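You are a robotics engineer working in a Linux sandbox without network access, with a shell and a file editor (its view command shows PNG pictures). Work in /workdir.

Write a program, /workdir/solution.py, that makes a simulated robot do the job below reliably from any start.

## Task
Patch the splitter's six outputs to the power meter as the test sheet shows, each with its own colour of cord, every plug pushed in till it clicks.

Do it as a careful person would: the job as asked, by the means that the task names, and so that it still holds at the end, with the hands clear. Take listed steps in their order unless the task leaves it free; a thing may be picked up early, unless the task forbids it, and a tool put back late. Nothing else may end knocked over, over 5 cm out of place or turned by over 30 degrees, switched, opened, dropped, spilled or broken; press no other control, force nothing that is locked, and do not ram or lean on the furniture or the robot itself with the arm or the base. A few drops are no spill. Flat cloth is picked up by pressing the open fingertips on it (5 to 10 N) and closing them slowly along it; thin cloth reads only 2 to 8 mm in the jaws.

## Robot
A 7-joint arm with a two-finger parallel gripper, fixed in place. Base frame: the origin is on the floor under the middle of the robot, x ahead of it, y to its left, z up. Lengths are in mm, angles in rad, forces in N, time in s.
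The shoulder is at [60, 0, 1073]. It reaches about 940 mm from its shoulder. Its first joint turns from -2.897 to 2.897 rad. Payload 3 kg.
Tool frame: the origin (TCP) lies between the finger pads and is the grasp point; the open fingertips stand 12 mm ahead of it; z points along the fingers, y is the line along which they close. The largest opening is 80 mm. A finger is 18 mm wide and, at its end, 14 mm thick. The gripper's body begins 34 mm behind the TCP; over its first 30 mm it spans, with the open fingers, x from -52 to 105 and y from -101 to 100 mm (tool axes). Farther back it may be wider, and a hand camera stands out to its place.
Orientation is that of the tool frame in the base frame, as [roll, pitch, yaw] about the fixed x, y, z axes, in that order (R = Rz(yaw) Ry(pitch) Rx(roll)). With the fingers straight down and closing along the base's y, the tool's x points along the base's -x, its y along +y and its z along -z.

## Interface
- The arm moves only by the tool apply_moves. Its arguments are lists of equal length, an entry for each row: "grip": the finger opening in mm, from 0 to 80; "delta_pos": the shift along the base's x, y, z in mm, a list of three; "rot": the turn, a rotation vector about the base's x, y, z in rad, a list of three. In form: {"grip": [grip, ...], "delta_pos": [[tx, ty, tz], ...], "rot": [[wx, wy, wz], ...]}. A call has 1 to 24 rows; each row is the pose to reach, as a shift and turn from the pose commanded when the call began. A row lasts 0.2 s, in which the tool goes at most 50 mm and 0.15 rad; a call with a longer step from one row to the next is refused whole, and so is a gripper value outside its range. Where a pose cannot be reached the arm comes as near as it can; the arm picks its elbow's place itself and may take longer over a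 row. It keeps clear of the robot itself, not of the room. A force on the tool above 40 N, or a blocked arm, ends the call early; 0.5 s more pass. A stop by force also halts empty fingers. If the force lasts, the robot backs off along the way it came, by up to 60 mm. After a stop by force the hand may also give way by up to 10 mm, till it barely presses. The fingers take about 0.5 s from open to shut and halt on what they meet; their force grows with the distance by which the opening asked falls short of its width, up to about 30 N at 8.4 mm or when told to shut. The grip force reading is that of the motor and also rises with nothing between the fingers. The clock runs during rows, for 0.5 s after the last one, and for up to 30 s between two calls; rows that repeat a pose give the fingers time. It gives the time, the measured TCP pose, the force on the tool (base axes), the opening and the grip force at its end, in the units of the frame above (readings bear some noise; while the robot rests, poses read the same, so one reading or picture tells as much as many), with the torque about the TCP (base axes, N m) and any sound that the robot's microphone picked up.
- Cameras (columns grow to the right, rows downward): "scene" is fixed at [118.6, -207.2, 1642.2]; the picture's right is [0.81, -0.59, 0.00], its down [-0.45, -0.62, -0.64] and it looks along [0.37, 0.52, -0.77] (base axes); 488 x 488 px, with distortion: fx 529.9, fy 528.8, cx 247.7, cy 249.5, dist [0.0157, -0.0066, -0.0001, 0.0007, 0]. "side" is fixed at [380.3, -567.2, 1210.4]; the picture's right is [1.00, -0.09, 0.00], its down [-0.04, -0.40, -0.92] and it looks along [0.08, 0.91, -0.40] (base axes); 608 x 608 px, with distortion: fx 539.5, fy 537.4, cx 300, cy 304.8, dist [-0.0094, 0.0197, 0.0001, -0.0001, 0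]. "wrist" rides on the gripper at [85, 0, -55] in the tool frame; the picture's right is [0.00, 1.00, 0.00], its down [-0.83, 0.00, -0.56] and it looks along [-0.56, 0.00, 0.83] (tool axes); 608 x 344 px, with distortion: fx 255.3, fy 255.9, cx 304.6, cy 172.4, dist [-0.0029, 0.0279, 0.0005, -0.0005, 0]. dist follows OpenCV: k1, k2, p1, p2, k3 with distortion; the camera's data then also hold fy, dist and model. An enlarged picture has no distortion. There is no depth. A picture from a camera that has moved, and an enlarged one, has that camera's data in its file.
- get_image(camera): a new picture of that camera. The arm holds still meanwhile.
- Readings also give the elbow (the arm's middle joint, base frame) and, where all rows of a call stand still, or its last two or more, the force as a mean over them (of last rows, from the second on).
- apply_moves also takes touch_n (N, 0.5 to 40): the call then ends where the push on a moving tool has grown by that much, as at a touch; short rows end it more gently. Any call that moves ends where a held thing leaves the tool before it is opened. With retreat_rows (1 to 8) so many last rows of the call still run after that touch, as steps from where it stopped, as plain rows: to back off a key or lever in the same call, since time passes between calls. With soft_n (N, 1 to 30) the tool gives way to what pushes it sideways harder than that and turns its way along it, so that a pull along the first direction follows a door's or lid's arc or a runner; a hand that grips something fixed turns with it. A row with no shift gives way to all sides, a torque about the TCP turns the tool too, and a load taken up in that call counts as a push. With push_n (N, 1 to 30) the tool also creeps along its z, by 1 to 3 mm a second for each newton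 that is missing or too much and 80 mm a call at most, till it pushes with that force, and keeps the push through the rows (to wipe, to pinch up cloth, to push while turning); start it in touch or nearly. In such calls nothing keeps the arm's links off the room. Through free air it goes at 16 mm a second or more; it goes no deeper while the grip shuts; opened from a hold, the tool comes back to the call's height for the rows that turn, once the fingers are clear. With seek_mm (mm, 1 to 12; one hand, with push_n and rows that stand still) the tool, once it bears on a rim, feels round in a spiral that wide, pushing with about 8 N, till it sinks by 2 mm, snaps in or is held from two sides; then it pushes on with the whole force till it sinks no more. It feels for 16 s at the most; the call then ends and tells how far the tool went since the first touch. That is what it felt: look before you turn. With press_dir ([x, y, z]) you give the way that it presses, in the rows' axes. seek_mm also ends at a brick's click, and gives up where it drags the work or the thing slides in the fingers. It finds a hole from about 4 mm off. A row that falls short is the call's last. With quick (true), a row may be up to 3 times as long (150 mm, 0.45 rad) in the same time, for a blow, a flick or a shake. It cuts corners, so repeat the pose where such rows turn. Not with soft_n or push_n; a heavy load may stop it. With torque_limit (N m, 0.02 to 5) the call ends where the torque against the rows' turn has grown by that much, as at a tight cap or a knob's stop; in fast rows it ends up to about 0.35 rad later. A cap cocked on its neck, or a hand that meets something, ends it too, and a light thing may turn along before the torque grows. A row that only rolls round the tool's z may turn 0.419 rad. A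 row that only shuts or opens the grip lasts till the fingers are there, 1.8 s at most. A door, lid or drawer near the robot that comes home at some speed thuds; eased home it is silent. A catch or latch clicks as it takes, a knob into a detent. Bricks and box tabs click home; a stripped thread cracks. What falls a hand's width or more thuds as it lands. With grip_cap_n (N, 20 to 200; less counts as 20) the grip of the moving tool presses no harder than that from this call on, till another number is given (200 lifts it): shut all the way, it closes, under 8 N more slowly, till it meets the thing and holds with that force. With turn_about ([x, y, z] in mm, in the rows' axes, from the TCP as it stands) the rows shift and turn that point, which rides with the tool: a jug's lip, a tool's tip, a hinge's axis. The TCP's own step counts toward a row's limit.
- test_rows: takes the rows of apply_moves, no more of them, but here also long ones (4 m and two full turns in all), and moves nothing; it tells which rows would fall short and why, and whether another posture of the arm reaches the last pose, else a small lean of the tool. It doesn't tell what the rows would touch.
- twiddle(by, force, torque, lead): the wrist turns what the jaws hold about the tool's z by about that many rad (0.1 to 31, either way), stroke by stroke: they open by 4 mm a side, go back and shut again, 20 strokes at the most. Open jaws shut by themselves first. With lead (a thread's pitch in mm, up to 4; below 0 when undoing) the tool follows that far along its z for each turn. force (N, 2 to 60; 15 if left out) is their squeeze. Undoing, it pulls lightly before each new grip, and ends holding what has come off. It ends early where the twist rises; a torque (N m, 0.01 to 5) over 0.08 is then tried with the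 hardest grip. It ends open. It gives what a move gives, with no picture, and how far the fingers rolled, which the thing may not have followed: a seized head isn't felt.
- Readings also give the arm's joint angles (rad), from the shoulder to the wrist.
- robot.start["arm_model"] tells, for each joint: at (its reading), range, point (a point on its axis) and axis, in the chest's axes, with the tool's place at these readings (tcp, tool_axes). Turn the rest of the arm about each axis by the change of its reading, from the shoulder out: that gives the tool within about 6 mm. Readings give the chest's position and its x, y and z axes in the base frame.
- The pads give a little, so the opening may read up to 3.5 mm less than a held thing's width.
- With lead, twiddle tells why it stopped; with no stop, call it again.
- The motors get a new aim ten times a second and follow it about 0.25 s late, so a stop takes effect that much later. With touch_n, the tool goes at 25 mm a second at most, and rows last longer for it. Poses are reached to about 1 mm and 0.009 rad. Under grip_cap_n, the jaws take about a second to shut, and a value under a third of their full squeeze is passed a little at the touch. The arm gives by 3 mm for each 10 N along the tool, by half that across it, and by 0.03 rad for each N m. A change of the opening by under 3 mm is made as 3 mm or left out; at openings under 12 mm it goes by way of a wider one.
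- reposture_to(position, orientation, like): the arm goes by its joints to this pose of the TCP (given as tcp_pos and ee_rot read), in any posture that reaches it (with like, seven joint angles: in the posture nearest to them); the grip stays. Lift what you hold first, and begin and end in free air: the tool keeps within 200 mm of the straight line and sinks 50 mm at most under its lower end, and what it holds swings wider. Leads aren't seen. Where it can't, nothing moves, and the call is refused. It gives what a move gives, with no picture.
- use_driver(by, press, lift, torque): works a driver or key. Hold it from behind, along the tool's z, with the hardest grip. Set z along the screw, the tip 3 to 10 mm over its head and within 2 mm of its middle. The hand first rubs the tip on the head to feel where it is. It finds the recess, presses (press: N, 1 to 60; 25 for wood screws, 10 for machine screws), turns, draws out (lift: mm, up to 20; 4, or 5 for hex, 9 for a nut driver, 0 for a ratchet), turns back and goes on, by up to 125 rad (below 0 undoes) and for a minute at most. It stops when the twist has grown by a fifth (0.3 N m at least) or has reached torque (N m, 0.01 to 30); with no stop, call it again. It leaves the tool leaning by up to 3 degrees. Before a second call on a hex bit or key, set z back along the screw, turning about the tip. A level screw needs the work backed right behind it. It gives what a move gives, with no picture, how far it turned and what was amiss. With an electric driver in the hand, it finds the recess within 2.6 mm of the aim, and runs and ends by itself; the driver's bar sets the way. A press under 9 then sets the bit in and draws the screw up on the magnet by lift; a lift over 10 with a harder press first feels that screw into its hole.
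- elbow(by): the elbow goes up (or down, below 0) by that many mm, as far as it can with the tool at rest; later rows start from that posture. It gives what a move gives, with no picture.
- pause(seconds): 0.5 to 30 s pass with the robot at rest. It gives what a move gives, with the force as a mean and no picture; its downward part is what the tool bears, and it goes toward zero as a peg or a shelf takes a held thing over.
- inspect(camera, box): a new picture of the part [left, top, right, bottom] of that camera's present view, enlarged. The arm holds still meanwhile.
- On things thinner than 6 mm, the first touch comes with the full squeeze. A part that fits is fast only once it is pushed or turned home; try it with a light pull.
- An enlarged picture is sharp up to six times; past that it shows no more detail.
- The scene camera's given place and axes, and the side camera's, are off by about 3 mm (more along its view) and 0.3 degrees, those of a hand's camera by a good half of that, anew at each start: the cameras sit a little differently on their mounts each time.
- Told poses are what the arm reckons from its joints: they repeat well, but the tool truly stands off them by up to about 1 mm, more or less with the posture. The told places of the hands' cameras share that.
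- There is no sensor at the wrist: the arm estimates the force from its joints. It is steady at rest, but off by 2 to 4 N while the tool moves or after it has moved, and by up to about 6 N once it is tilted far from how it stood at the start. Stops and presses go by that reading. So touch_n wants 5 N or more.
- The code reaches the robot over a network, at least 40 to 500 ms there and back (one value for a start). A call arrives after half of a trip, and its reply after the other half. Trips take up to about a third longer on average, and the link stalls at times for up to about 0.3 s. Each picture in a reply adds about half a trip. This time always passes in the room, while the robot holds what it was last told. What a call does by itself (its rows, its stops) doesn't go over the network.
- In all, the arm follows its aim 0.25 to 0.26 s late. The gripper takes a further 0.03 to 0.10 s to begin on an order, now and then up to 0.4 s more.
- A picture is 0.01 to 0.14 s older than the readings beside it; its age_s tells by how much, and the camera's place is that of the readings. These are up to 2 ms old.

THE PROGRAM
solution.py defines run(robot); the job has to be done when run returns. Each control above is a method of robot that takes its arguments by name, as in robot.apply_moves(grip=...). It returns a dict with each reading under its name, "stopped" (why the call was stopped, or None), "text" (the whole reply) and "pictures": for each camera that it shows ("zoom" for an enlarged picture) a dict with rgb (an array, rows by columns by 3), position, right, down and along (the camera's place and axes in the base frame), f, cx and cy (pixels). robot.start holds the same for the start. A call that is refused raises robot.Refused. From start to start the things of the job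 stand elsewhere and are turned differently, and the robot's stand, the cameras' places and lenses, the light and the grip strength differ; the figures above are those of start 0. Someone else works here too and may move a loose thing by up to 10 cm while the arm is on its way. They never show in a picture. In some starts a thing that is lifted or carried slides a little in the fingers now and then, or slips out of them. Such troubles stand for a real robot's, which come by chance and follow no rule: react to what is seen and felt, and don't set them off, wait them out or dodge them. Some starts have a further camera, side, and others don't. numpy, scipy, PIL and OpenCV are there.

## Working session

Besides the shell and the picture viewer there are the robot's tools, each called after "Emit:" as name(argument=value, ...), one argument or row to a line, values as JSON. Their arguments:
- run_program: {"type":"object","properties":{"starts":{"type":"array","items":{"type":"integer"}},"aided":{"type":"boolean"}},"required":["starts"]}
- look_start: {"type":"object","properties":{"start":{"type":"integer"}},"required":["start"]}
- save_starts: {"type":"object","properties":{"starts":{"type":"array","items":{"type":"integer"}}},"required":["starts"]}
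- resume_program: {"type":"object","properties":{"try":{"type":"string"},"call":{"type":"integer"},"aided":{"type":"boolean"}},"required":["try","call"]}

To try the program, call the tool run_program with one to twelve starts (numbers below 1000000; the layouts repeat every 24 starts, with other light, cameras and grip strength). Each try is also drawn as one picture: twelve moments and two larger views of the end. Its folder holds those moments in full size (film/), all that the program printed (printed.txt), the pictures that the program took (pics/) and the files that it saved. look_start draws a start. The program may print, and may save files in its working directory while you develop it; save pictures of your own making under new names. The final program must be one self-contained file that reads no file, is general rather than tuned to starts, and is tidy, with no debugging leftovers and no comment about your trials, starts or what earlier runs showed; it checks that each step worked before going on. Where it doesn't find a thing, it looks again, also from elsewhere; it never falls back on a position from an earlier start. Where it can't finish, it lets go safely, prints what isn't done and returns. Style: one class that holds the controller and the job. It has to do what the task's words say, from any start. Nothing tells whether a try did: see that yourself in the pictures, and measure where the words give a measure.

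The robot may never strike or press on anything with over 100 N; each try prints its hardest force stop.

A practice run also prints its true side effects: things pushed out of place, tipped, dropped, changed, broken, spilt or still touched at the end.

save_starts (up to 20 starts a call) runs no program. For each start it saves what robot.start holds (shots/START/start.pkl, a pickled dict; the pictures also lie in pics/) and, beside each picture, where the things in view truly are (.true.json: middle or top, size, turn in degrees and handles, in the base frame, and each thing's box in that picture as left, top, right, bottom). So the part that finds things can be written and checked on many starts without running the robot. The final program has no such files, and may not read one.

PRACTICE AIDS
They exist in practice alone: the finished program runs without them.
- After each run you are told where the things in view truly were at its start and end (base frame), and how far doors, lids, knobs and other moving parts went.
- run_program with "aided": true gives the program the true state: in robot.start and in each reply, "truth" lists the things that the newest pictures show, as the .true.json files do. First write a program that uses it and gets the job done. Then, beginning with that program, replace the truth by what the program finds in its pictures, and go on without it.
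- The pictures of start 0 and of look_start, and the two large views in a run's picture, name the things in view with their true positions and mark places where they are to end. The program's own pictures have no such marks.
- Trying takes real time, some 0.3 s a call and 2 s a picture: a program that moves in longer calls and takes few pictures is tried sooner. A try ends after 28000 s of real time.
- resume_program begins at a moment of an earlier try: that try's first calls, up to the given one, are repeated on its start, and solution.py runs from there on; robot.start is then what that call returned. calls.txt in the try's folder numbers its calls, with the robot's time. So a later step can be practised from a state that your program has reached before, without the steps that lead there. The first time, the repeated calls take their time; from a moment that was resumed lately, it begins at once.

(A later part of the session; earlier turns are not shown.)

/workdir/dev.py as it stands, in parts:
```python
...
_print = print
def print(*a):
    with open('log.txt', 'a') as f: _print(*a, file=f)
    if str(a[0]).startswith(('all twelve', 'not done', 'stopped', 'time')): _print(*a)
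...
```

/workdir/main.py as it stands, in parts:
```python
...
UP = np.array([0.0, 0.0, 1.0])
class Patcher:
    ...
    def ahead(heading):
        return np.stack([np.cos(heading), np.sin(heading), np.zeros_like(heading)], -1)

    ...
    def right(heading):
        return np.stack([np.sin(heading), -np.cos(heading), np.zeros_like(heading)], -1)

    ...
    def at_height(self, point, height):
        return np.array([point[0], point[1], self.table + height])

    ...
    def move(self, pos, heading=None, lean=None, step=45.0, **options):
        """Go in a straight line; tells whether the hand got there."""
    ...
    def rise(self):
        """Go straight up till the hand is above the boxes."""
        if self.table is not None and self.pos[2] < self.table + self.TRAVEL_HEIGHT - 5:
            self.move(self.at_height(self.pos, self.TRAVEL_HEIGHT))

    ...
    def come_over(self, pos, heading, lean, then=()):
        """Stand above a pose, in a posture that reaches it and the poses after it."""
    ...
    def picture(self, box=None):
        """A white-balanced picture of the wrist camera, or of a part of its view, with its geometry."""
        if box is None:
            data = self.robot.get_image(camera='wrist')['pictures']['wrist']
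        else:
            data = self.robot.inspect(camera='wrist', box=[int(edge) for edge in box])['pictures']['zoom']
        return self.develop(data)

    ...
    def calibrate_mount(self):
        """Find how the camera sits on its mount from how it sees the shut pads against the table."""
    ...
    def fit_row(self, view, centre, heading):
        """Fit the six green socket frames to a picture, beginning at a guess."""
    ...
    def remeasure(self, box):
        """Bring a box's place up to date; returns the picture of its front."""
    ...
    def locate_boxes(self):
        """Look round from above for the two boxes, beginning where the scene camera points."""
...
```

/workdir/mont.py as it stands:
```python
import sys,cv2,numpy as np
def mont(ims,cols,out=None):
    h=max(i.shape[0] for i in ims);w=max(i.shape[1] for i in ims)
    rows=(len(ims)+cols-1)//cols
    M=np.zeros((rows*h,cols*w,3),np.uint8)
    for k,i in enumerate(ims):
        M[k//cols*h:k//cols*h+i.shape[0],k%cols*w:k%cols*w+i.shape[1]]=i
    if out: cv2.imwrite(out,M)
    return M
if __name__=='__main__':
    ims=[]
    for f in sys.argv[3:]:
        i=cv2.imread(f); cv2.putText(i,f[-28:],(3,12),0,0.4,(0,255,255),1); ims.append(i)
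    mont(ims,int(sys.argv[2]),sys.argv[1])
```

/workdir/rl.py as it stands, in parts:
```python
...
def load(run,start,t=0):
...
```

```bash
cd /workdir && sed -n 830,1230p main.py; cat dev.py rl.py
```

```text
        """Area of other cords within a patch on each side of a line."""
        values = self.read_chart(plug.chart, plug.others, self.patch(centre, heading, along, across))
        return values[:len(values) // 2].sum(), values[len(values) // 2:].sum()

    def meets_plug(self, plug, centre, heading, opening=OPENING):
        """Whether the fingers or the camera would come down on another plug."""
        for other in self.loose:
            offset = other.centre + np.outer(np.arange(-15, 26, 5), self.ahead(other.heading)) - centre
            along, across = offset @ self.ahead(heading), abs(offset @ self.right(heading))
            if other is not plug and (np.any((along > -12) & (along < 16) & (across < opening / 2 + 19))
                                      or np.any((abs(along + 97) < 20) & (across < 19))):
                return True
        return False

    def accessible(self, point, heading, lean=LEAN, margin=5.0):
        pos = self.at_height(point, self.tip_drop(lean))
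        return self.in_reach(pos, heading, lean) and self.clearance(pos, heading, lean) > margin

    def is_crossed(self, plug):
        """Whether another cord runs over or under the plug's body."""
        return min(self.clutter(plug, plug.centre, plug.heading, (-12, 26), (8, 12))) > 5

    def is_crowded(self, plug):
        return sum(self.clutter(plug, plug.centre, plug.heading, (-10, 8), (8, 25))) > 6

    def slack(self, plug, point, distance):
        """How much cord is to spare when the place that far from the plug is brought to a point."""
        spans = [np.linalg.norm(point - self.socket_for(colour, end))
                 for colour, end in self.plugged if colour == plug.colour]
        return self.CORD_SPAN - distance - max(spans, default=0)

    def list_holds(self, plug):
        """The ways to take a plug or its cord for laying it elsewhere, the best first."""
        body = SimpleNamespace(distance=-3.0, point=plug.centre + self.ahead(plug.heading) * 3, heading=plug.heading)
        holds = []
        for piece in [body] + [piece for piece in plug.cord[3:16] + plug.cord[16::2] if piece.found]:
            for skew in np.radians((0,) if piece is body else (0, 20, -20, 40, -40, 60, -60)):
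                opening = self.OPENING if piece is body else 16 + 9 * abs(np.tan(skew))
                for flip, lean, extra in ((0, self.LEAN, 0), (0, self.STEEP, 10), (np.pi, self.LEAN, 30),
                                          (np.pi, self.STEEP, 30)):
                    heading = piece.heading + skew + flip
                    point = piece.point + self.ahead(heading) * (0 if piece is body else 2 * np.sin(lean))
                    if not self.accessible(point, heading, lean, 4):
                        continue
                    if piece is body:
                        cost = 70 * self.is_crossed(plug)
                    else:
                        wires = sum(self.clutter(plug, point, heading, (-8, 5), (3, opening / 2 + 15)))
                        cost = 20 + piece.distance / 3 + 35 * skew ** 2 + min(6 * wires, 90)
                    cost += extra + 100 * self.meets_plug(plug, point, heading, opening)
                    cost += self.chance.uniform(0, 15 * max(self.setbacks[plug.colour, plug.end] - 1, 0))
                    holds.append(SimpleNamespace(distance=piece.distance, point=point, along=piece.heading, cost=cost,
                                                 heading=heading, flip=flip, lean=lean, opening=opening))
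        return sorted(holds, key=lambda hold: hold.cost)

    def choose_spot(self, plug, hold):
        """Where to bring the hand so that a plug held close lies clear and within reach."""
        chart = plug.chart
        room = cv2.distanceTransform((chart.seen & (plug.others == 0)).astype(np.uint8), cv2.DIST_L2, 3)
        shifts = np.stack(np.meshgrid(np.arange(-200, 201, 10), np.arange(-200, 201, 10), 0), -1).reshape(-1, 3)
        shifts = shifts[self.box_gap(plug.centre + shifts) > 100]
        length = np.linalg.norm(shifts, axis=1)
        spots = []
        for heading in self.work_heading() + np.radians(np.arange(-90, 91, 15)):
            outline = np.array([self.ahead(heading) * along + self.right(heading) * across
                                for along in (-14, -3, 8, 20, 30) for across in (-20, -10, 0, 10, 20)])
            free = self.read_chart(chart, room, (plug.centre + shifts)[:, None] + outline).min(1)
            costs = (length / 4 + np.maximum(shifts @ self.ahead(hold.along), 0) / 2 + 60 * (length < 35)
                     + 25 * abs(self.wrap(heading - hold.along)) + 12 * np.maximum(12 - free, 0) + 100 * (free < 3))
            spots += [(cost, plug.centre + shift, heading) for cost, shift in zip(costs, shifts)]
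        for _, centre, heading in sorted(spots, key=lambda spot: spot[0])[:4000]:
            hand = centre - self.ahead(heading) * hold.distance
            if (cv2.pointPolygonTest(self.area, (centre[0], centre[1]), True) > 0 and 300 < self.radius(centre) < 790
                    and self.slack(plug, hand, hold.distance) > 0 and self.accessible(centre, heading, margin=25)
                    and self.accessible(hand, heading + hold.flip, hold.lean, 10)):
                return hand, heading + hold.flip
        return None

    def choose_tow(self, plug, hold):
        """Where to bring the hand so that a cord held far from its plug draws it out to the open table."""
        across = (hold.point - self.work_point(0, 0)) @ self.right(self.work_heading())
        goal = self.work_point(280, np.clip(across, -230, 230))
        for share in np.linspace(1, 0.2, 9):
            hand = hold.point + share * (goal - hold.point)
            if (np.linalg.norm(hand - hold.point) > 40 and self.slack(plug, hand, hold.distance) > 0
                    and self.accessible(hand, hold.heading, hold.lean, 10)):
                return hand, hold.heading
        return None

    def relay(self, plug, hold):
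        """Take a plug or its cord and lay it elsewhere; tells whether the arm could try."""
        spot = (self.choose_spot if hold.distance <= 80 else self.choose_tow)(plug, hold)
        if spot is None:
            return False
        hand, heading = spot
        floor = self.tip_drop(hold.lean)
        self.grip = hold.opening
        print('  relay d', hold.distance, 'cost', round(hold.cost), 'at', hold.point[:2].round(), round(np.degrees(hold.heading)), 'skew', round(np.degrees(self.wrap(hold.heading - hold.along))), 'lean', round(np.degrees(hold.lean)), 'to', hand[:2].round(), round(np.degrees(heading)))  # DBG
        if not self.come_over(self.at_height(hold.point, floor), hold.heading, hold.lean,
                              [(self.at_height(hand, floor + 5), heading, hold.lean)]):
            return False
        height = self.lower(hold.point, hold.heading, hold.lean, self.OVER_CORDS if hold.distance < 0 else 0)
        if height > 7:
            self.rise()
            return True
        self.set_grip(0.0)
        print('  height', round(height, 1), 'width', self.reply['grip_width'])  # DBG
        back = self.pos - self.ahead(hold.along) * (35 if self.is_crossed(plug) else 3) + UP * 6
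        if self.clearance(back, hold.heading, hold.lean) < 3:
            back = self.pos + UP * 6
        if self.creep(back, hold.heading):
            self.convey(self.at_height(hand, floor + 22), heading)
        plug.centre = self.at_height(self.pos, self.PLUG_AXIS) + self.ahead(self.heading + hold.flip) * hold.distance
        if hold.distance > 80:
            plug.centre = self.at_height(self.pos + (plug.cord[0].point - self.pos) * hold.distance
                                         / np.linalg.norm(plug.cord[0].point - self.pos), self.PLUG_AXIS)
        self.put_down()
        return True

    def convey(self, goal, heading):
        """Bring what the fingers hold to a pose, by a way that keeps the hand clear."""
        start, start_heading, lean = self.pos, self.heading, self.lean
        turn = self.turn_between(start, start_heading, goal, heading)
        away = -self.ahead(self.work_heading())
        least = min(self.clearance(start, start_heading, lean) - 1, 6)

        def is_clear(via, part):
            legs = ((start, via, 0, part), (via, goal, part, 1))
            return all(self.clearance(begin + share * (end - begin),
                                      start_heading + turn * (first + share * (last - first)), lean) > least
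                       for begin, end, first, last in legs for share in np.linspace(0.1, 1, 10))

        middle = (start + goal) / 2 + UP * 10
        detours = [(middle, 0.5), (start + away * 50 + UP * 20, 0.0), (middle + away * 40 + UP * 25, 0.5),
                   (start + away * 90 + UP * 40, 0.3), (middle + away * 80 + UP * 50, 0.5)]
        via, part = next((detour for detour in detours if is_clear(*detour)),
                         (self.at_height(start, self.TRAVEL_HEIGHT), 0.0))
        return self.creep(via, start_heading + turn * part, lean) and self.creep(goal, heading, lean)

    def put_down(self):
        """Lower what the fingers hold to the table, let go and rise."""
        floor = self.at_height(self.pos, self.tip_drop(self.lean) + 5)
        if self.clearance(floor, self.heading, self.lean) > 2:
            self.move(floor, step=6, touch_n=7)
        self.set_grip(self.OPENING)
        self.rise()

    def rake(self, plug):
        """Hook the shut fingertips behind a cord that lies against a box and draw it out."""
        line = [SimpleNamespace(distance=-7.0, point=plug.centre + self.ahead(plug.heading) * 7)]
        line += [piece for piece in plug.cord if piece.found]
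        points = np.array([piece.point for piece in line])
        widths = np.interp([piece.distance for piece in line], (0, 25), (4.5, 1.5))
        floor = self.tip_drop(self.LEAN)
        options = []
        for piece in line:
            heading = min(self.boxes, key=lambda box: np.linalg.norm(box.centre - piece.point)).heading
            beside = abs((points - piece.point) @ self.right(heading)) < 17
            edge = np.max(((points - piece.point) @ self.ahead(heading) + widths)[beside])
            for gap, cost in ((8, 0), (5, 10), (2.5, 45), (-3, 150 + 3 * abs(piece.distance + 7))):
                pos = self.at_height(piece.point + self.ahead(heading) * (edge + gap + 2.6), floor)
                if edge < 25 and self.accessible(pos, heading, margin=3):
                    options.append((cost + abs(piece.distance - 55) + self.chance.uniform(0, 20), piece, pos, heading))
                    break
        if not options:
            return False
        _, piece, pos, heading = min(options, key=lambda option: option[0])
        stroke = np.clip(140 - self.box_gap(pos[None])[0] + max(piece.distance - 55, 0), 45, 220)
        while stroke > 30 and self.slack(plug, pos - self.ahead(heading) * stroke, piece.distance) < 0:
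            stroke -= 10
        end = pos - self.ahead(heading) * stroke
        print('  rake d', piece.distance, 'at', pos[:2].round(), 'stroke', round(stroke))  # DBG
        self.grip = 0.0
        if not self.come_over(pos, heading, self.LEAN, [(end, heading, self.LEAN)]):
            return False
        height = self.lower(pos, heading, self.LEAN)
        print('  height', round(height, 1))  # DBG
        if height < 9:
            if height > 1.8:
                self.rows(np.outer(np.arange(9), -self.ahead(heading) * 2.5) - UP)
            self.creep(self.at_height(end, floor + 0.9))
            self.move(self.pos + self.ahead(heading) * 4 + UP * 12)
            plug.centre = plug.centre - self.ahead(heading) * stroke / 2
        self.rise()
        return True

    def shift(self, plug):
        """Get a plug out to where the hand can take it."""
        holds = self.list_holds(plug)
        near_box = self.box_gap(plug.centre[None])[0] < 110
        hard = not holds or holds[0].cost > 120 or self.setbacks[plug.colour, plug.end] % 4 == 3
        if near_box and hard and self.rake(plug):
            return
        for _ in range(3):
            if not holds or self.relay(plug, holds[0]):
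                return
            holds = [hold for hold in holds if abs(self.wrap(hold.heading - holds[0].heading)) > 0.5
                     or abs(hold.distance - holds[0].distance) > 50]

    # ------------------------------------------------------------------ plugging in

    def holding(self):
        return 6.8 < self.reply['grip_width'] < 9.4

    def staging(self, box, index):
        return self.at_height(self.socket(box, index) - self.ahead(box.heading) * 70, self.CARRY_HEIGHT)

    def pick(self, plug, box, index):
        """Take a plug by its body; returns how far its nose is ahead and how high the hand has to be, or None."""
        high = self.is_crowded(plug) or self.is_crossed(plug)
        point = plug.centre - self.ahead(plug.heading) * (0 if high else 3)
        seat = self.socket(box, index) - self.ahead(box.heading) * 15 + UP * 11
        self.grip = self.OPENING
        if not self.come_over(self.at_height(point, self.tip_drop(self.LEAN)), plug.heading, self.LEAN,
                              [(pos, box.heading, self.LEAN) for pos in (self.staging(box, index), seat)]):
            return None
        height = self.lower(point, plug.heading, self.LEAN, self.OVER_CORDS if high else 0)
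        if height < self.OVER_CORDS + 1.6:
            self.set_grip(0.0)
        print('  pick', 'high' if high else 'deep', round(height, 1), self.reply['grip_width'], 'table', round(self.table, 1))  # DBG
        if not self.holding():
            self.set_grip(self.OPENING)
            self.rise()
            return None
        return SimpleNamespace(nose=self.PLUG_HALF_LENGTH - (self.pos - plug.centre) @ self.ahead(plug.heading),
                               level=self.pos[2] + self.SOCKET_HEIGHT - self.PLUG_AXIS)

    def carry(self, box, index):
        """Bring the held plug in front of its socket."""
        lifted = self.at_height(self.pos, 55)
        if self.clearance(lifted - self.ahead(self.heading) * 15, self.heading, self.LEAN) > 5:
            lifted -= self.ahead(self.heading) * 15
        return (self.creep(lifted) and self.holding() and self.convey(self.staging(box, index), box.heading)
                and self.holding())

    def press(self, forward, rest, limit, end):
        """Push on in small steps till the latch clicks, the force passes a limit or the hand the end."""
        for _ in range(14):
            if self.clicks or not self.holding():
                break
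            self.rows(np.outer([1, 2, 2], forward))
            print('     press', round((self.pos - end) @ forward, 1), round((rest - self.force) @ forward, 1))  # DBG
            if (rest - self.force) @ forward > limit or (self.pos - end) @ forward > 5:
                break
        return self.clicks > 0

    def ease_off(self, forward, rest):
        self.rows([forward * ((self.force - rest) @ forward) / self.STIFFNESS] * 2)

    def insert(self, box, index, held):
        """Push the held plug into its socket till it clicks."""
        fit = self.fit_row(self.picture(), box.centre, box.heading)
        print('  refit', (fit.centre - box.centre).round(1), np.degrees(fit.heading - box.heading).round(1), round(fit.score, 1), 'z', round(fit.centre[2], 1), 'level', round(held.level, 1))  # DBG
        if fit.score < 4 or np.linalg.norm(fit.centre - box.centre) > 15:
            return False
        box.centre, box.heading = fit.centre, fit.heading
        forward = self.ahead(box.heading)
        mouth = np.append((self.socket(box, index) - forward * held.nose)[:2], held.level)
        end = mouth + forward * self.SOCKET_DEPTH
        self.move(mouth - forward * 14, box.heading, self.LEAN, step=12)
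        if not self.settle(mouth - forward * 5, box.heading, self.LEAN, 0.5) or not self.holding():
            return False
        rest, self.clicks = self.force, 0
        self.rows(np.outer([2, 4, 6, 7, 7], forward))
        if not self.press(forward, rest, 14, end) and self.holding():
            self.ease_off(forward, rest)
            self.rows(np.zeros((3, 3)), push_n=10, seek_mm=4, press_dir=forward.tolist())
            print('     seek', round((self.pos - end) @ forward, 1), self.reply['text'][:0])  # DBG
            self.press(forward, rest, 22, end)
        print('  insert', self.clicks, 'lateral', round((self.pos - end) @ self.right(box.heading), 1), 'z', round(self.pos[2] - end[2], 1))  # DBG
        self.ease_off(forward, rest)
        return self.clicks > 0

    def withdraw(self):
        """Let go of a seated plug and rise clear of it."""
        self.set_grip(self.OPENING)
        self.move(self.pos + UP * 18 - self.ahead(self.heading) * 8, step=10)
        self.move(self.at_height(self.pos - self.ahead(self.heading) * 40, self.TRAVEL_HEIGHT))

    def give_back(self, box):
        """Take a plug that did not go in away from its box and lay it down."""
        back = -self.ahead(box.heading)
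        self.move(self.pos + back * 20, step=4, touch_n=10)
        self.creep(self.at_height(self.pos + back * 30, 80))
        self.creep(self.at_height(self.pos + back * (130 - self.box_gap(self.pos[None])[0]), 60))

    def plug_in(self, plug):
        """Take a plug to its socket and seat it."""
        box, index = self.boxes[plug.end], self.sheet[plug.colour][plug.end]
        held = self.pick(plug, box, index)
        if held is None:
            return
        arrived = self.carry(box, index)
        if arrived and self.insert(box, index, held):
            self.withdraw()
            self.plugged.add((plug.colour, plug.end))
            self.loose = [other for other in self.loose if other is not plug]
            print(f'{self.name(plug.colour, plug.end)} clicked in')
            return
        print('  failed, arrived', arrived, self.reply['stopped'], self.reply['grip_width'], self.force)  # DBG
        if self.box_gap(self.pos[None])[0] < 100 and self.reply['grip_width'] > 2:
            self.give_back(box)
        plug.centre = self.at_height(self.pos, self.PLUG_AXIS)
        self.put_down()
        if arrived:
            self.remeasure(box)

    def check_seated(self):
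        """Look at both fronts and strike off the plugs that are not in their sockets."""
        for end, box in enumerate(self.boxes):
            view = self.remeasure(box)
            for colour in self.sheet:
                points = self.patch(self.socket_for(colour, end) + UP * 2, box.heading, (-25, -14), (0, 1))
                rgb = np.stack([self.sample(view.rgb[..., channel], self.project(view, points))
                                for channel in range(3)], -1)
                tint = self.tints(rgb / 180)[colour].mean()
                print('  seated', colour, end, round(tint, 2))  # DBG
                if tint < 0.15:
                    self.plugged.discard((colour, end))

    # ------------------------------------------------------------------ the job

    def name(self, colour, end):
        return f'the {colour} plug at {("output", "channel")[end]} {("123456", "ABCDEF")[end][self.sheet[colour][end]]}'

    def is_walled_in(self, plug):
        return self.clearance(self.at_height(plug.centre, self.tip_drop(self.LEAN)), plug.heading, self.LEAN) <= 5

    def next_plug(self):
        """Plugs against a box come first, then those that slack loops of cord would soon cover."""
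        heading, middle = self.work_heading(), self.work_point(0, 0)

        def rank(plug):
            offset = plug.centre - middle
            return (abs(offset @ self.right(heading)) + abs(offset @ self.ahead(heading)) / 2
                    - 600 * self.is_walled_in(plug) + 700 * (self.setbacks[plug.colour, self.destination(plug)] // 5))

        return min(self.loose, key=rank)

    def handle(self, plug):
        """Do the next thing that a plug needs."""
        tries = self.setbacks[plug.colour, plug.end]
        direct = self.accessible(plug.centre, plug.heading) and not self.meets_plug(plug, plug.centre, plug.heading)
        print(round(self.reply['time']), 'handle', plug.colour, plug.end, plug.centre[:2].round(1), round(np.degrees(plug.heading)), round(float(plug.likeness), 2), 'tries', tries, 'direct', direct, 'crossed', self.is_crossed(plug), 'cord', len(plug.cord) * 5)  # DBG
        if direct and (tries % 3 == 2 if self.is_crossed(plug) else (plug.colour, plug.end) != self.last_failure):
            self.plug_in(plug)
            self.last_failure = plug.colour, plug.end
        else:
            self.shift(plug)
            self.last_failure = None
        self.setbacks[plug.colour, plug.end] += 1

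    def patch_all(self):
        unseen = 0
        for _ in range(90):
            if len(self.plugged) == 2 * len(self.sheet):
                self.check_seated()
                if len(self.plugged) == 2 * len(self.sheet):
                    return
            if self.missing() > unseen or not self.loose:
                self.survey()
                if not self.loose and self.least_likeness < 0.65:
                    return
                if not self.loose:
                    self.least_likeness -= 0.07
            unseen = self.missing()
            plug = self.examine(self.next_plug()) if self.loose else None
            if plug is not None:
                if self.setbacks[plug.colour, plug.end] > 12:
                    return
                self.handle(plug)

    def run(self):
        try:
            self.locate_boxes()
            self.calibrate_mount()
            self.read_sheet()
            self.make_room()
            self.patch_all()
        except (RuntimeError, self.robot.Refused) as trouble:
            print('stopped:', trouble)
            if len(self.boxes) == 2 and self.grip == 0:
                self.put_down()
        self.rise()
        undone = [self.name(colour, end) for colour in self.sheet for end in self.open_ends(colour)]
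        print('all twelve plugs are seated' if self.sheet and not undone else 'not done: ' + (', '.join(undone) or 'all'))
        print('time', round(self.reply['time']))  # DBG


def run(robot):
    Patcher(robot).run()
"""solution.py for development: the debug prints go to a file, so the tool's reply stays short"""
import sys
s=open('/workdir/main.py').read(); s=s[:s.index('\ndef run(robot):')]
s=s.replace("UP = np.array([0.0, 0.0, 1.0])","""UP = np.array([0.0, 0.0, 1.0])
_print = print
def print(*a):
    with open('log.txt', 'a') as f: _print(*a, file=f)
    if str(a[0]).startswith(('all twelve', 'not done', 'stopped', 'time')): _print(*a)
""",1)
tail=open(sys.argv[1]).read() if len(sys.argv)>1 else "\ndef run(robot):\n    Patcher(robot).run()\n"
open('/workdir/solution.py','w').write(s+'\n'+tail)
"""load a run: Patcher with boxes, table, gains from its log"""
import re,glob,numpy as np,off,cv2
from types import SimpleNamespace as NS
good={'blue': (0, 2), 'orange': (1, 0), 'green': (2, 4), 'brown': (3, 1), 'red': (4, 5),'yellow': (5, 3)}
def nums(s): return [float(x) for x in re.findall(r'-?\d+\.?\d*',s)]
def load(run,start,t=0):
    d=f'runs/{run}_start{start}'; P=off.mk(); P.sheet=good; P.boxes=[]; P.dir=d
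    P.times={int(l.split()[0]):float(l.split()[1]) for l in open(d+'/calls.txt') if l[0].isdigit()}
    P.pics=sorted(glob.glob(d+'/pics/*wrist.png'),key=lambda f:int(f.split('/')[-1].split('_')[0]))
    shots=[l.split() for l in open(d+'/calls.txt') if 'get_image' in l]
    P.calls={num(f):int(l[0]) for f,l in zip(P.pics[1:],shots)}
    P.times={num(f):float(l[1]) for f,l in zip(P.pics[1:],shots)}
    P.gains=off.see(P,P.pics[1]).gains
    for l in open(d+'/log.txt'):
        m=re.match(r'(?:survey )?(\d+) ',l)
        if m and int(m[1])>max(t,100): break
        n=nums(l)
        if l.startswith('box'): P.boxes.append(NS(centre=np.array(n[:3]),heading=np.radians(n[3])))
        if l.startswith('pads'):
            P.mount=np.array(n[3:6])
            for b in P.boxes: b.centre=b.centre+P.attitude(b.heading,P.FACE_LEAN).apply(P.mount)
        if l.startswith('table'): P.table=n[0]
        if l.startswith('remeasured'):
            b=min(P.boxes,key=lambda b:np.linalg.norm(b.centre-n[:3])); b.centre=np.array(n[:3]); b.heading=np.radians(n[3])
        m=re.match(r'the (\w+) plug at (\w+) . clicked',l)
        if m and t: P.plugged.add((m[1],int(m[2]=='channel')))
    return P
def num(f): return int(f.split('/')[-1].split('_')[0])
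def pic_at(P,t):
    """last wrist picture taken at or before robot time t"""
    return [f for f in P.pics if P.times.get(num(f),0)<=t+0.6][-1]
def plan(P,f,back=150,across=0,size=(1000,560),scale=1.0):
    v=off.see(P,f); h=P.work_heading(); o=P.work_point(back-size[1]/2,across-size[0]/2)+[0,0,2]
    im=P.rectify(v,v.rgb,o,P.right(h)/scale,-P.ahead(h)/scale,(int(size[0]*scale),int(size[1]*scale)))
    return np.clip(im[...,::-1]*1.1,0,255).astype(np.uint8)
```

```bash
cd /workdir && cat off.py crop.py t4.py lg.py; ls runs | tail -20; head -30 runs/032_start48/log.txt | cut -c1-200; ls runs/032_start48/pics | head -20
```

```text
"""offline helpers: a Patcher that looks at saved pictures"""
import json,pickle,glob,cv2,numpy as np,time
from types import SimpleNamespace as NS
from scipy.spatial.transform import Rotation
import main
def data(f):
    d=json.load(open(f[:-4]+'.json')); d['rgb']=cv2.imread(f)[...,::-1].copy(); return d
def mk():
    st=pickle.load(open('shots/0/start.pkl','rb')); return main.Patcher(NS(start=st,Refused=Exception))
def see(P,f,grip=80):
    d=data(f)
    if 'dist' in d:
        A=np.array([d['right'],d['down'],d['along']]); T=np.array([[0,1,0],[-.829,0,-.559],[-.559,0,.829]])
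        R=Rotation.from_matrix(A.T@T); P.note(dict(tcp_pos=np.array(d['position'])-R.apply(P.CAMERA),ee_rot=R.as_euler('xyz'),force=[0,0,0],grip_width=grip))
    return P.develop(d)
"""crop.py RUN START:T:X:Y:COLOUR ...: plan crop from the last picture before T, with the detector's values"""
import sys,rl,cv2,numpy as np,off
from mont import mont
ims=[]
for a in sys.argv[2:]:
    s,t,x,y,col=a.split(':'); P=rl.load(sys.argv[1],s,float(t)); f=rl.pic_at(P,float(t)); v=off.see(P,f)
    c=np.array([float(x),float(y),P.table+4]); ch=P.chart(v,c,70); col=[k for k in P.COLOURS if k.startswith(col)][0]
    best=max((P.match_plug(ch,col,c,h)+(h,) for h in np.radians(np.arange(0,360,3))),key=lambda r:r[0]); l,c2,h=best; T=ch.tints[col]
    rd=lambda L,al,ac: P.read_chart(ch,L,P.patch(c2,h,al,ac)).mean()
    print(a,f[-14:],'lik %.2f h %.0f body %.2f nose %.2f seen %.2f white %.0f solid %.2f'%(l,np.degrees(h),rd(T,(0,14),(0,2)),rd(T,(21,26),(0,2)),rd(ch.seen,(-22,26),(0,7)),rd(ch.white,(-22,26),(0,7)),cv2.GaussianBlur(T,(0,0),3.5)[50:90,50:90].max()))
    im=P.rectify(v,v.rgb,ch.origin,np.array([.5,0,0]),np.array([0,.5,0]),(280,280))[...,::-1]
    im=np.vstack([np.clip(im*1.1,0,255),np.dstack([cv2.resize(T*255+40*~ch.seen,(280,280))]*3)]).astype(np.uint8)
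    cv2.putText(im,a,(2,12),0,0.4,(0,0,255),1); ims.append(im)
mont(ims,6,'v/a.png')
import rl,re,cv2,numpy as np,off,sys
run=sys.argv[1]
for s in sys.argv[2:]:
    P=rl.load(run,s); L=open(P.dir+'/log.txt').read().split('\n'); o=[]
    stag=[f for f in P.pics[1:] if off.data(f)['position'][2]<850]; k=0
    for i,l in enumerate(L):
        m=re.match(r'(\d+) handle (\w+) (\d)',l)
        if m: t,col,end=int(m[1]),m[2],int(m[3])
        if l.startswith('  pick'): pk=l.split()[1][0]; ph=float(l.split()[2])
        if l.startswith('  refit'):
            n=rl.nums(l); z,level=n[-2:]; f=stag[k]; k+=1
            v=off.see(P,f,8); 
            top=P.pos+P.ahead(P.heading)*(17 if pk=='h' else 20)
            g=P.rectify(v,v.rgb,top+[0,0,2]-P.right(P.heading)*8,P.right(P.heading)/10,np.array([0,0,-.1]),(161,200))
            c=np.ptp(g[:,60:100].mean(1),axis=1); r=np.argmax(c>0.5*c[:150].max()); drop=r/10-2+4   # axis below TCP
            row=np.ptp(g[r+5:r+20].mean(0),axis=1); w=np.nonzero(row>0.5*row.max())[0]; lat=(w[0]+w[-1])/20-8
            pr=[rl.nums(x) for x in L[i+1:i+9] if 'press' in x]; 
            seek=any('seek' in x for x in L[i+1:i+[j for j,x in enumerate(L[i:]) if 'insert' in x or 'failed' in x][0]])
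            contact=[p-q/2.8 for p,q in pr if q>4][:1]
            o.append(f"{col[:2]}{end}{pk} ez{level-drop-z:+.1f} l{level-drop-782:+.1f} y{lat:+.1f} c{contact[0] if contact else 0:+.0f}{'S' if seek else ''}")
    print(s,' | '.join(o))
"""lg.py RUN START [t0 t1]: compact log"""
import sys,re
L=open(f'runs/{sys.argv[1]}_start{sys.argv[2]}/log.txt').read().split('\n')
t0,t1=(int(sys.argv[3]),int(sys.argv[4])) if len(sys.argv)>3 else (0,1e9)
out=[];t=0;prev=''
for l in L:
    l=l.strip()
    if not l or re.match(r'(press|refit|seated|sheet|pads|table)',l) or 'snap' in l or 'changed by as much' in l: continue
    m=re.match(r'(\d+) handle (\w+) (\d) \[\s*(\S+)\s+(\S+)\s*\] (\S+) (\S+) tries (\d+) direct (\w+) crossed (\w+)(.*)',l)
    if m:
        t=int(m[1]); l=f"\n{t} {m[2][:3]}{m[3]} ({float(m[4]):.0f},{float(m[5]):.0f},{m[6]}) {m[7][1:]} t{m[8]}{' D' if m[9]=='True' else ''}{' X' if m[10]=='True' else ''}"
    elif l.startswith('survey'):
        m=re.match(r'survey (\d+) missing (-?\d+)',l); t=int(m[1]); l=f'S{m[2]}'
    else:
        l=re.sub(r'np.float64|table 7[\d.]*|None stopped in row \d*:|the force on the tool |lean 27 |lateral |\.0\b|\.(?=[ \]])','',l)
        l=re.sub(r'the (\w+) plug at (.*) clicked in','OK',l); l=re.sub(r' +',' ',l).replace('[ ','[')
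        l=l.replace('relay d ','R').replace(' cost ',' c').replace('height ','h').replace(' width ',' w').replace('not there','no').replace(' skew ',' sk')[:110]
    if t0<=t<=t1: out.append(l)
s=' |'.join(out); s=re.sub(r'((?: \|S\d \|no \w+ )\[[^\]]*\])(?: \|S\d \|no \w+ \[[^\]]*\]){2,}',r'\1 ...',s)
print(s)
022_start33
022_start34
022_start4
023_start4
024_start4
025_start4
026_start4
027_start4
028_start4
029_start4
030_start4
031_start4
032_start48
032_start49
032_start51
032_start53
032_start54
032_start55
032_start57
032_start59
box [622.1 526.5 784.1] -1.2 20.2
box [601.5 245.  783.6] -13.0 16.9
pads [ 73.8  52.1 232.7] mount [0.84 0.75 2.28]
table 739.44
sheet: 1 blue C, 2 orange A, 3 green E, 4 brown B, 5 red F, 6 yellow D
proud 26.4 (np.float64(-38.0), np.float64(21.0))
      @ 30 None stopped in row 13: the force on the tool changed by as much as was ask [-1.0, 2.0, 1.0]
remeasured [640.3 531.1 781.3] -4.2 22.0 moved 18.0
proud 12.4 None
survey 85 missing 0 [('yellow', 302, 727, 98, 0.98), ('blue', 436, 726, 88, 0.97), ('orange', 352, 603, 92, 0.97), ('brown', 330, 524, 134, 0.97), ('green', 592, 688, 82, 0.95), ('green', 199, 387, 1,
88 handle red 0 [591.2 532.3] 88 0.99 tries 0 direct False crossed False cord 330
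  relay d 20.0 cost 95 at [591. 512.] 328 skew -120 lean 27 to [505. 510.] 216
  relay d 80.0 cost 115 at [591. 452.] 331 skew -120 lean 27 to [457. 475.] 216
  relay d 195.0 cost 153 at [585. 338.] 332 skew -120 lean 27 to [336. 375.] 332
      @ 116 None stopped in row 9: the force on the tool changed by as much as was aske [-1.0, 1.0, 2.0]
  height 1.1 width 0.0
136 handle green 0 [576.4 658.5] 59 0.99 tries 0 direct False crossed False cord 330
  relay d 20.0 cost 31 at [567. 642.] 39 skew -20 lean 27 to [524. 613.] 51
      @ 150 None stopped in row 8: the force on the tool changed by as much as was aske [0.0, 0.0, 2.0]
  height 0.8 width 0.7
      @ 158 None stopped in row 4: the held thing left the tool; the commanded pose is  [1.0, 0.0, 2.0]
not there red [581. -65. 743.]
168 handle green 1 [531.8  94.2] -92 0.93 tries 0 direct False crossed False cord 330
  relay d -3.0 cost 30 at [532.  91.] 88 skew -180 lean 27 to [431.  61.] 81
  height 3.3 width 7.9
198 handle red 1 [558.2  51.9] -55 0.99 tries 0 direct False crossed False cord 330
  relay d 75.0 cost 49 at [515. 112.] -35 skew 20 lean 27 to [439.  72.] -24
      @ 211 None stopped in row 8: the force on the tool changed by as much as was aske [-1.0, 1.0, 2.0]
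  height 0.6 width 0.0
      @ 220 None stopped in row 4: the force on the tool changed by as much as was aske [1.0, 2.0, 2.0]
000_scene.json
000_scene.png
000_side.json
000_side.png
000_wrist.json
000_wrist.png
003_wrist.json
003_wrist.png
006_wrist.json
006_wrist.png
008_wrist.json
008_wrist.png
011_wrist.json
011_wrist.png
013_wrist.json
013_wrist.png
016_wrist.json
016_wrist.png
017_zoom.json
017_zoom.png
```

```bash
cd /workdir && python3 -c "
import cv2,numpy as np
d='runs/032_start48/pics/'
a=[cv2.imread(d+f) for f in ('011_wrist.png','013_wrist.png','006_wrist.png','008_wrist.png')]
cv2.imwrite('v/a.png',np.vstack([np.hstack(a[:2]),np.hstack(a[2:])]))
"; cat mont.py; python3 -c "
import json
d=json.load(open('shots/4/pics/000_scene.true.json')) 
print(str(d)[:1500])"
```

```text
import sys,cv2,numpy as np
def mont(ims,cols,out=None):
    h=max(i.shape[0] for i in ims);w=max(i.shape[1] for i in ims)
    rows=(len(ims)+cols-1)//cols
    M=np.zeros((rows*h,cols*w,3),np.uint8)
    for k,i in enumerate(ims):
        M[k//cols*h:k//cols*h+i.shape[0],k%cols*w:k%cols*w+i.shape[1]]=i
    if out: cv2.imwrite(out,M)
    return M
if __name__=='__main__':
    ims=[]
    for f in sys.argv[3:]:
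        i=cv2.imread(f); cv2.putText(i,f[-28:],(3,12),0,0.4,(0,255,255),1); ims.append(i)
    mont(ims,int(sys.argv[2]),sys.argv[1])
{'time_s': 0.0, 'things': [{'name': 'blue patch cord', 'centre': [430.0, 370.0, 742.0], 'corners': [[441.0, 96.0, 744.0], [418.0, 645.0, 744.0], [418.0, 645.0, 744.0], [441.0, 96.0, 744.0]], 'top_z': 744.0, 'box': [185, 223, 309, 384]}, {'name': 'blue plug', 'centre': [417.0, 668.0, 744.0], 'size': [9.0, 8.0, 50.0], 'yaw': 2.0, 'tilt': 90, 'foot_top_z': [740.0, 748.0], 'box': [167, 383, 186, 407]}, {'name': 'blue plug', 'centre': [442.0, 72.0, 744.0], 'size': [9.0, 8.0, 50.0], 'yaw': -178.0, 'tilt': 90, 'foot_top_z': [740.0, 748.0], 'box': [308, 212, 318, 224]}, {'name': 'orange patch cord', 'centre': [328.0, 275.0, 742.0], 'corners': [[343.0, 0.0, 744.0], [314.0, 550.0, 744.0], [314.0, 550.0, 744.0], [343.0, 0.0, 744.0]], 'top_z': 744.0, 'box': [258, 217, 359, 374]}, {'name': 'orange plug', 'centre': [313.0, 573.0, 744.0], 'size': [9.0, 8.0, 50.0], 'yaw': 3.0, 'tilt': 90, 'foot_top_z': [740.0, 748.0], 'box': [243, 373, 258, 396]}, {'name': 'orange plug', 'centre': [344.0, -23.0, 744.0], 'size': [9.0, 8.0, 50.0], 'yaw': -177.0, 'tilt': 90, 'foot_top_z': [740.0, 748.0], 'box': [357, 206, 366, 218]}, {'name': 'green patch cord', 'centre': [559.0, 355.0, 742.0], 'corners': [[599.0, 627.0, 744.0], [599.0, 627.0, 744.0], [517.0, 83.0, 745.0], [517.0, 83.0, 745.0]], 'top_z': 745.0, 'box': [124, 210, 287, 334]}, {'name': 'green plug', 'centre': [602.0, 650.0, 744.0], 'size': [9.0, 8.0, 50.0], 'yaw': -8.0, 'tilt': 90, 'foot_top_z': [740.0, 748.0], 'box': [102, 333, 125, 351]}, {'name
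```

View /workdir/v/a.png

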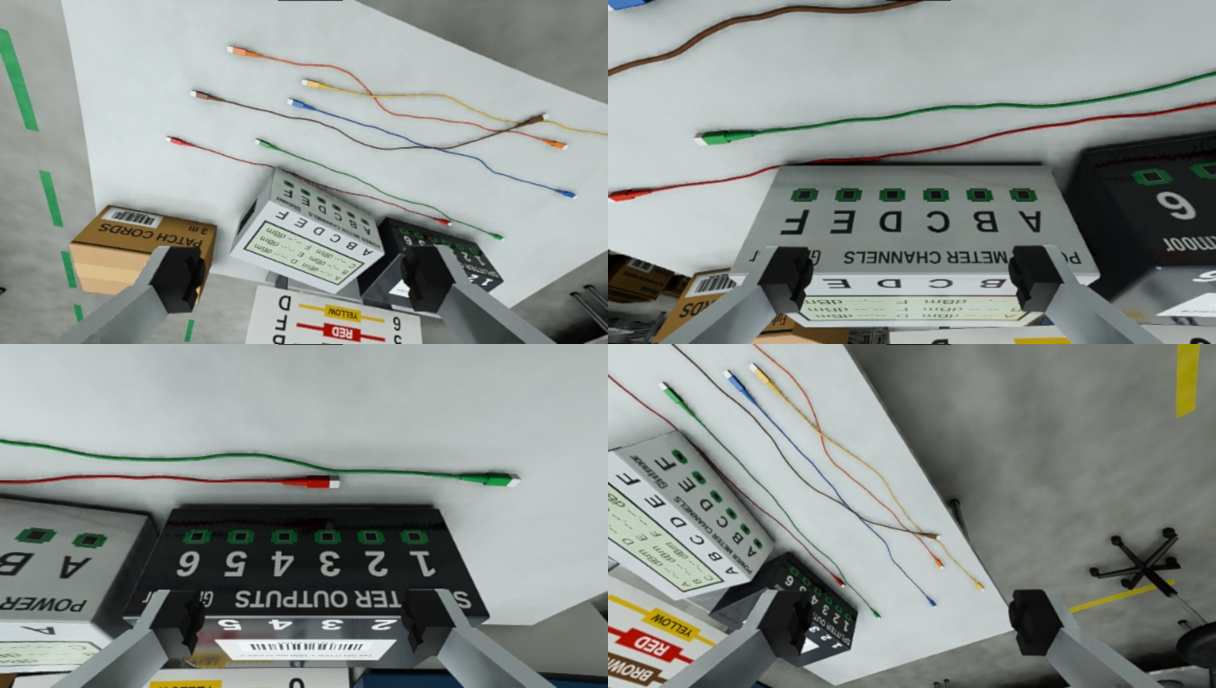

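```bash
cd /workdir && cat > exp.py <<'EOF'

def run(robot):
    P = Patcher(robot)
    P.locate_boxes(); P.calibrate_mount()
    for box, across, opening in ((P.boxes[0], -60, 0.0), (P.boxes[1], 0, 60.0)):
        f = P.ahead(box.heading); z0 = box.centre[2]
        touch = P.at_height(box.centre + P.right(box.heading) * across - f * 14, 98)
        P.grip = opening
        P.come_over(touch - f * 30, box.heading, P.LEAN)
        P.move(touch - f * 30)
        P.move(touch + f * 5, step=3, touch_n=5)
        start = P.pos.copy(); rest = P.force
        def show(tag):
            fit = P.fit_row(P.picture(), box.centre + f * ((P.pos - start) @ f - 4), box.heading)
            _print(tag, 'hand', round((P.pos - start) @ f, 1), round(P.pos[2] - start[2], 1), 'F', round(P.force @ f, 1), round(P.force[2], 1),
                   'box', round((fit.centre - box.centre) @ f, 1), round((fit.centre - box.centre) @ P.right(box.heading), 1), round(fit.centre[2] - z0, 1), round(np.degrees(fit.heading - box.heading), 1), round(fit.score), P.reply['heard'], P.reply['stopped'])
        show('touch')
        for a, u in ((6, 5), (11, 11), (24, 11), (36, 11), (30, 2), (10, 2)):
            P.move(start + f * a + UP * u, step=2)
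            show('step')
        P.remeasure(box)
    P.rise()
EOF
python3 dev.py exp.py
```

```text
(no output)
```

Emit:
run_program(
  starts=[4,14],
)

```text
start 4: the program crashed; ended at 17 s after 14 calls; force stops 0; side effects: patch splitter is still touched; picture: runs/033_start4/film.png
truly, at the start (base frame, mm): blue patch cord middle [430.0, 370.0, 742.0]; blue plug middle [417.0, 668.0, 744.0], turned 2.0 degrees; blue plug middle [442.0, 72.0, 744.0], turned -178.0 degrees; orange patch cord middle [328.0, 275.0, 742.0]; orange plug middle [313.0, 573.0, 744.0], turned 3.0 degrees; orange plug middle [344.0, -23.0, 744.0], turned -177.0 degrees; green patch cord middle [559.0, 355.0, 742.0]; green plug middle [602.0, 650.0, 744.0], turned -8.0 degrees; green plug middle [514.0, 60.0, 744.0], turned 173.0 degrees; brown patch cord middle [401.0, 265.0, 742.0]; brown plug middle [360.0, 560.0, 744.0], turned 8.0 degrees; brown plug middle [441.0, -31.0, 744.0], turned -172.0 degrees; red patch cord middle [518.0, 209.0, 742.0]; red plug middle [480.0, 505.0, 744.0], turned 8.0 degrees; red plug middle [563.0, -86.0, 744.0], turned -172.0 degrees; yellow patch cord middle [352.0, 395.0, 742.0]
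truly, at the end (base frame, mm): blue patch cord middle [430.0, 370.0, 742.0]; blue plug middle [417.0, 668.0, 744.0], turned 2.0 degrees; blue plug middle [442.0, 72.0, 744.0], turned -178.0 degrees; orange patch cord middle [328.0, 275.0, 742.0]; orange plug middle [313.0, 573.0, 744.0], turned 3.0 degrees; orange plug middle [344.0, -23.0, 744.0], turned -177.0 degrees; green patch cord middle [559.0, 355.0, 742.0]; green plug middle [602.0, 650.0, 744.0], turned -8.0 degrees; green plug middle [514.0, 60.0, 744.0], turned 173.0 degrees; brown patch cord middle [401.0, 265.0, 742.0]; brown plug middle [360.0, 560.0, 744.0], turned 8.0 degrees; brown plug middle [441.0, -31.0, 744.0], turned -172.0 degrees; red patch cord middle [518.0, 209.0, 742.0]; red plug middle [480.0, 505.0, 744.0], turned 8.0 degrees; red plug middle [563.0, -86.0, 744.0], turned -172.0 degrees; yellow patch cord middle [352.0, 395.0, 742.0]
Traceback (most recent call last):
  File "solution.py", line 1240, in run
    show('touch')
    ~~~~^^^^^^^^^
  File "solution.py", line 1239, in show
    'box', round((fit.centre - box.centre) @ f, 1), round((fit.centre - box.centre) @ P.right(box.heading), 1), round(fit.centre[2] - z0, 1), round(np.degrees(fit.heading - box.heading), 1), round(fit.score), P.reply['heard'], P.reply['stopped'])
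                                                                                                                                                                                                                 ~~~~~~~^^^^^^^^^
KeyError: 'heard'

start 14: the program crashed; ended at 21 s after 14 calls; force stops 0; side effects: patch splitter is still touched; picture: runs/033_start14/film.png
truly, at the start (base frame, mm): blue patch cord middle [430.0, -461.0, 742.0]; blue plug middle [727.0, -483.0, 744.0], turned -94.0 degrees; blue plug middle [133.0, -439.0, 744.0], turned 86.0 degrees; orange patch cord middle [377.0, -343.0, 742.0]; orange plug middle [675.0, -342.0, 744.0], turned -90.0 degrees; orange plug middle [79.0, -344.0, 744.0], turned 90.0 degrees; green patch cord middle [323.0, -612.0, 742.0]; green plug middle [618.0, -568.0, 744.0], turned -82.0 degrees; green plug middle [28.0, -656.0, 744.0], turned 98.0 degrees; brown patch cord middle [291.0, -385.0, 742.0]; brown plug middle [586.0, -426.0, 744.0], turned -97.0 degrees; brown plug middle [-4.0, -359.0, 744.0], turned 84.0 degrees; red patch cord middle [249.0, -505.0, 742.0]; red plug middle [548.0, -499.0, 744.0], turned -89.0 degrees; red plug middle [-49.0, -512.0, 744.0], turned 91.0 degrees; yellow patch cord middle [280.0, -401.0, 742.0]
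truly, at the end (base frame, mm): blue patch cord middle [430.0, -461.0, 742.0]; blue plug middle [727.0, -483.0, 744.0], turned -94.0 degrees; blue plug middle [133.0, -439.0, 744.0], turned 86.0 degrees; orange patch cord middle [377.0, -343.0, 742.0]; orange plug middle [675.0, -342.0, 744.0], turned -90.0 degrees; orange plug middle [79.0, -344.0, 744.0], turned 90.0 degrees; green patch cord middle [323.0, -612.0, 742.0]; green plug middle [618.0, -568.0, 744.0], turned -82.0 degrees; brown patch cord middle [291.0, -385.0, 742.0]; brown plug middle [586.0, -426.0, 744.0], turned -97.0 degrees; brown plug middle [-4.0, -359.0, 744.0], turned 84.0 degrees; red patch cord middle [249.0, -505.0, 742.0]; red plug middle [548.0, -499.0, 744.0], turned -89.0 degrees; red plug middle [-49.0, -512.0, 744.0], turned 91.0 degrees; yellow patch cord middle [280.0, -401.0, 742.0]; yellow plug middle [577.0, -375.0, 744.0], turned -85.0 degrees
Traceback (most recent call last):
  File "solution.py", line 1240, in run
    show('touch')
    ~~~~^^^^^^^^^
  File "solution.py", line 1239, in show
    'box', round((fit.centre - box.centre) @ f, 1), round((fit.centre - box.centre) @ P.right(box.heading), 1), round(fit.centre[2] - z0, 1), round(np.degrees(fit.heading - box.heading), 1), round(fit.score), P.reply['heard'], P.reply['stopped'])
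                                                                                                                                                                                                                 ~~~~~~~^^^^^^^^^
KeyError: 'heard'
```

```bash
cd /workdir && sed -i "s/P.reply\['heard'\]/P.reply.get('heard')/" exp.py && python3 dev.py exp.py
```

```text
(no output)
```

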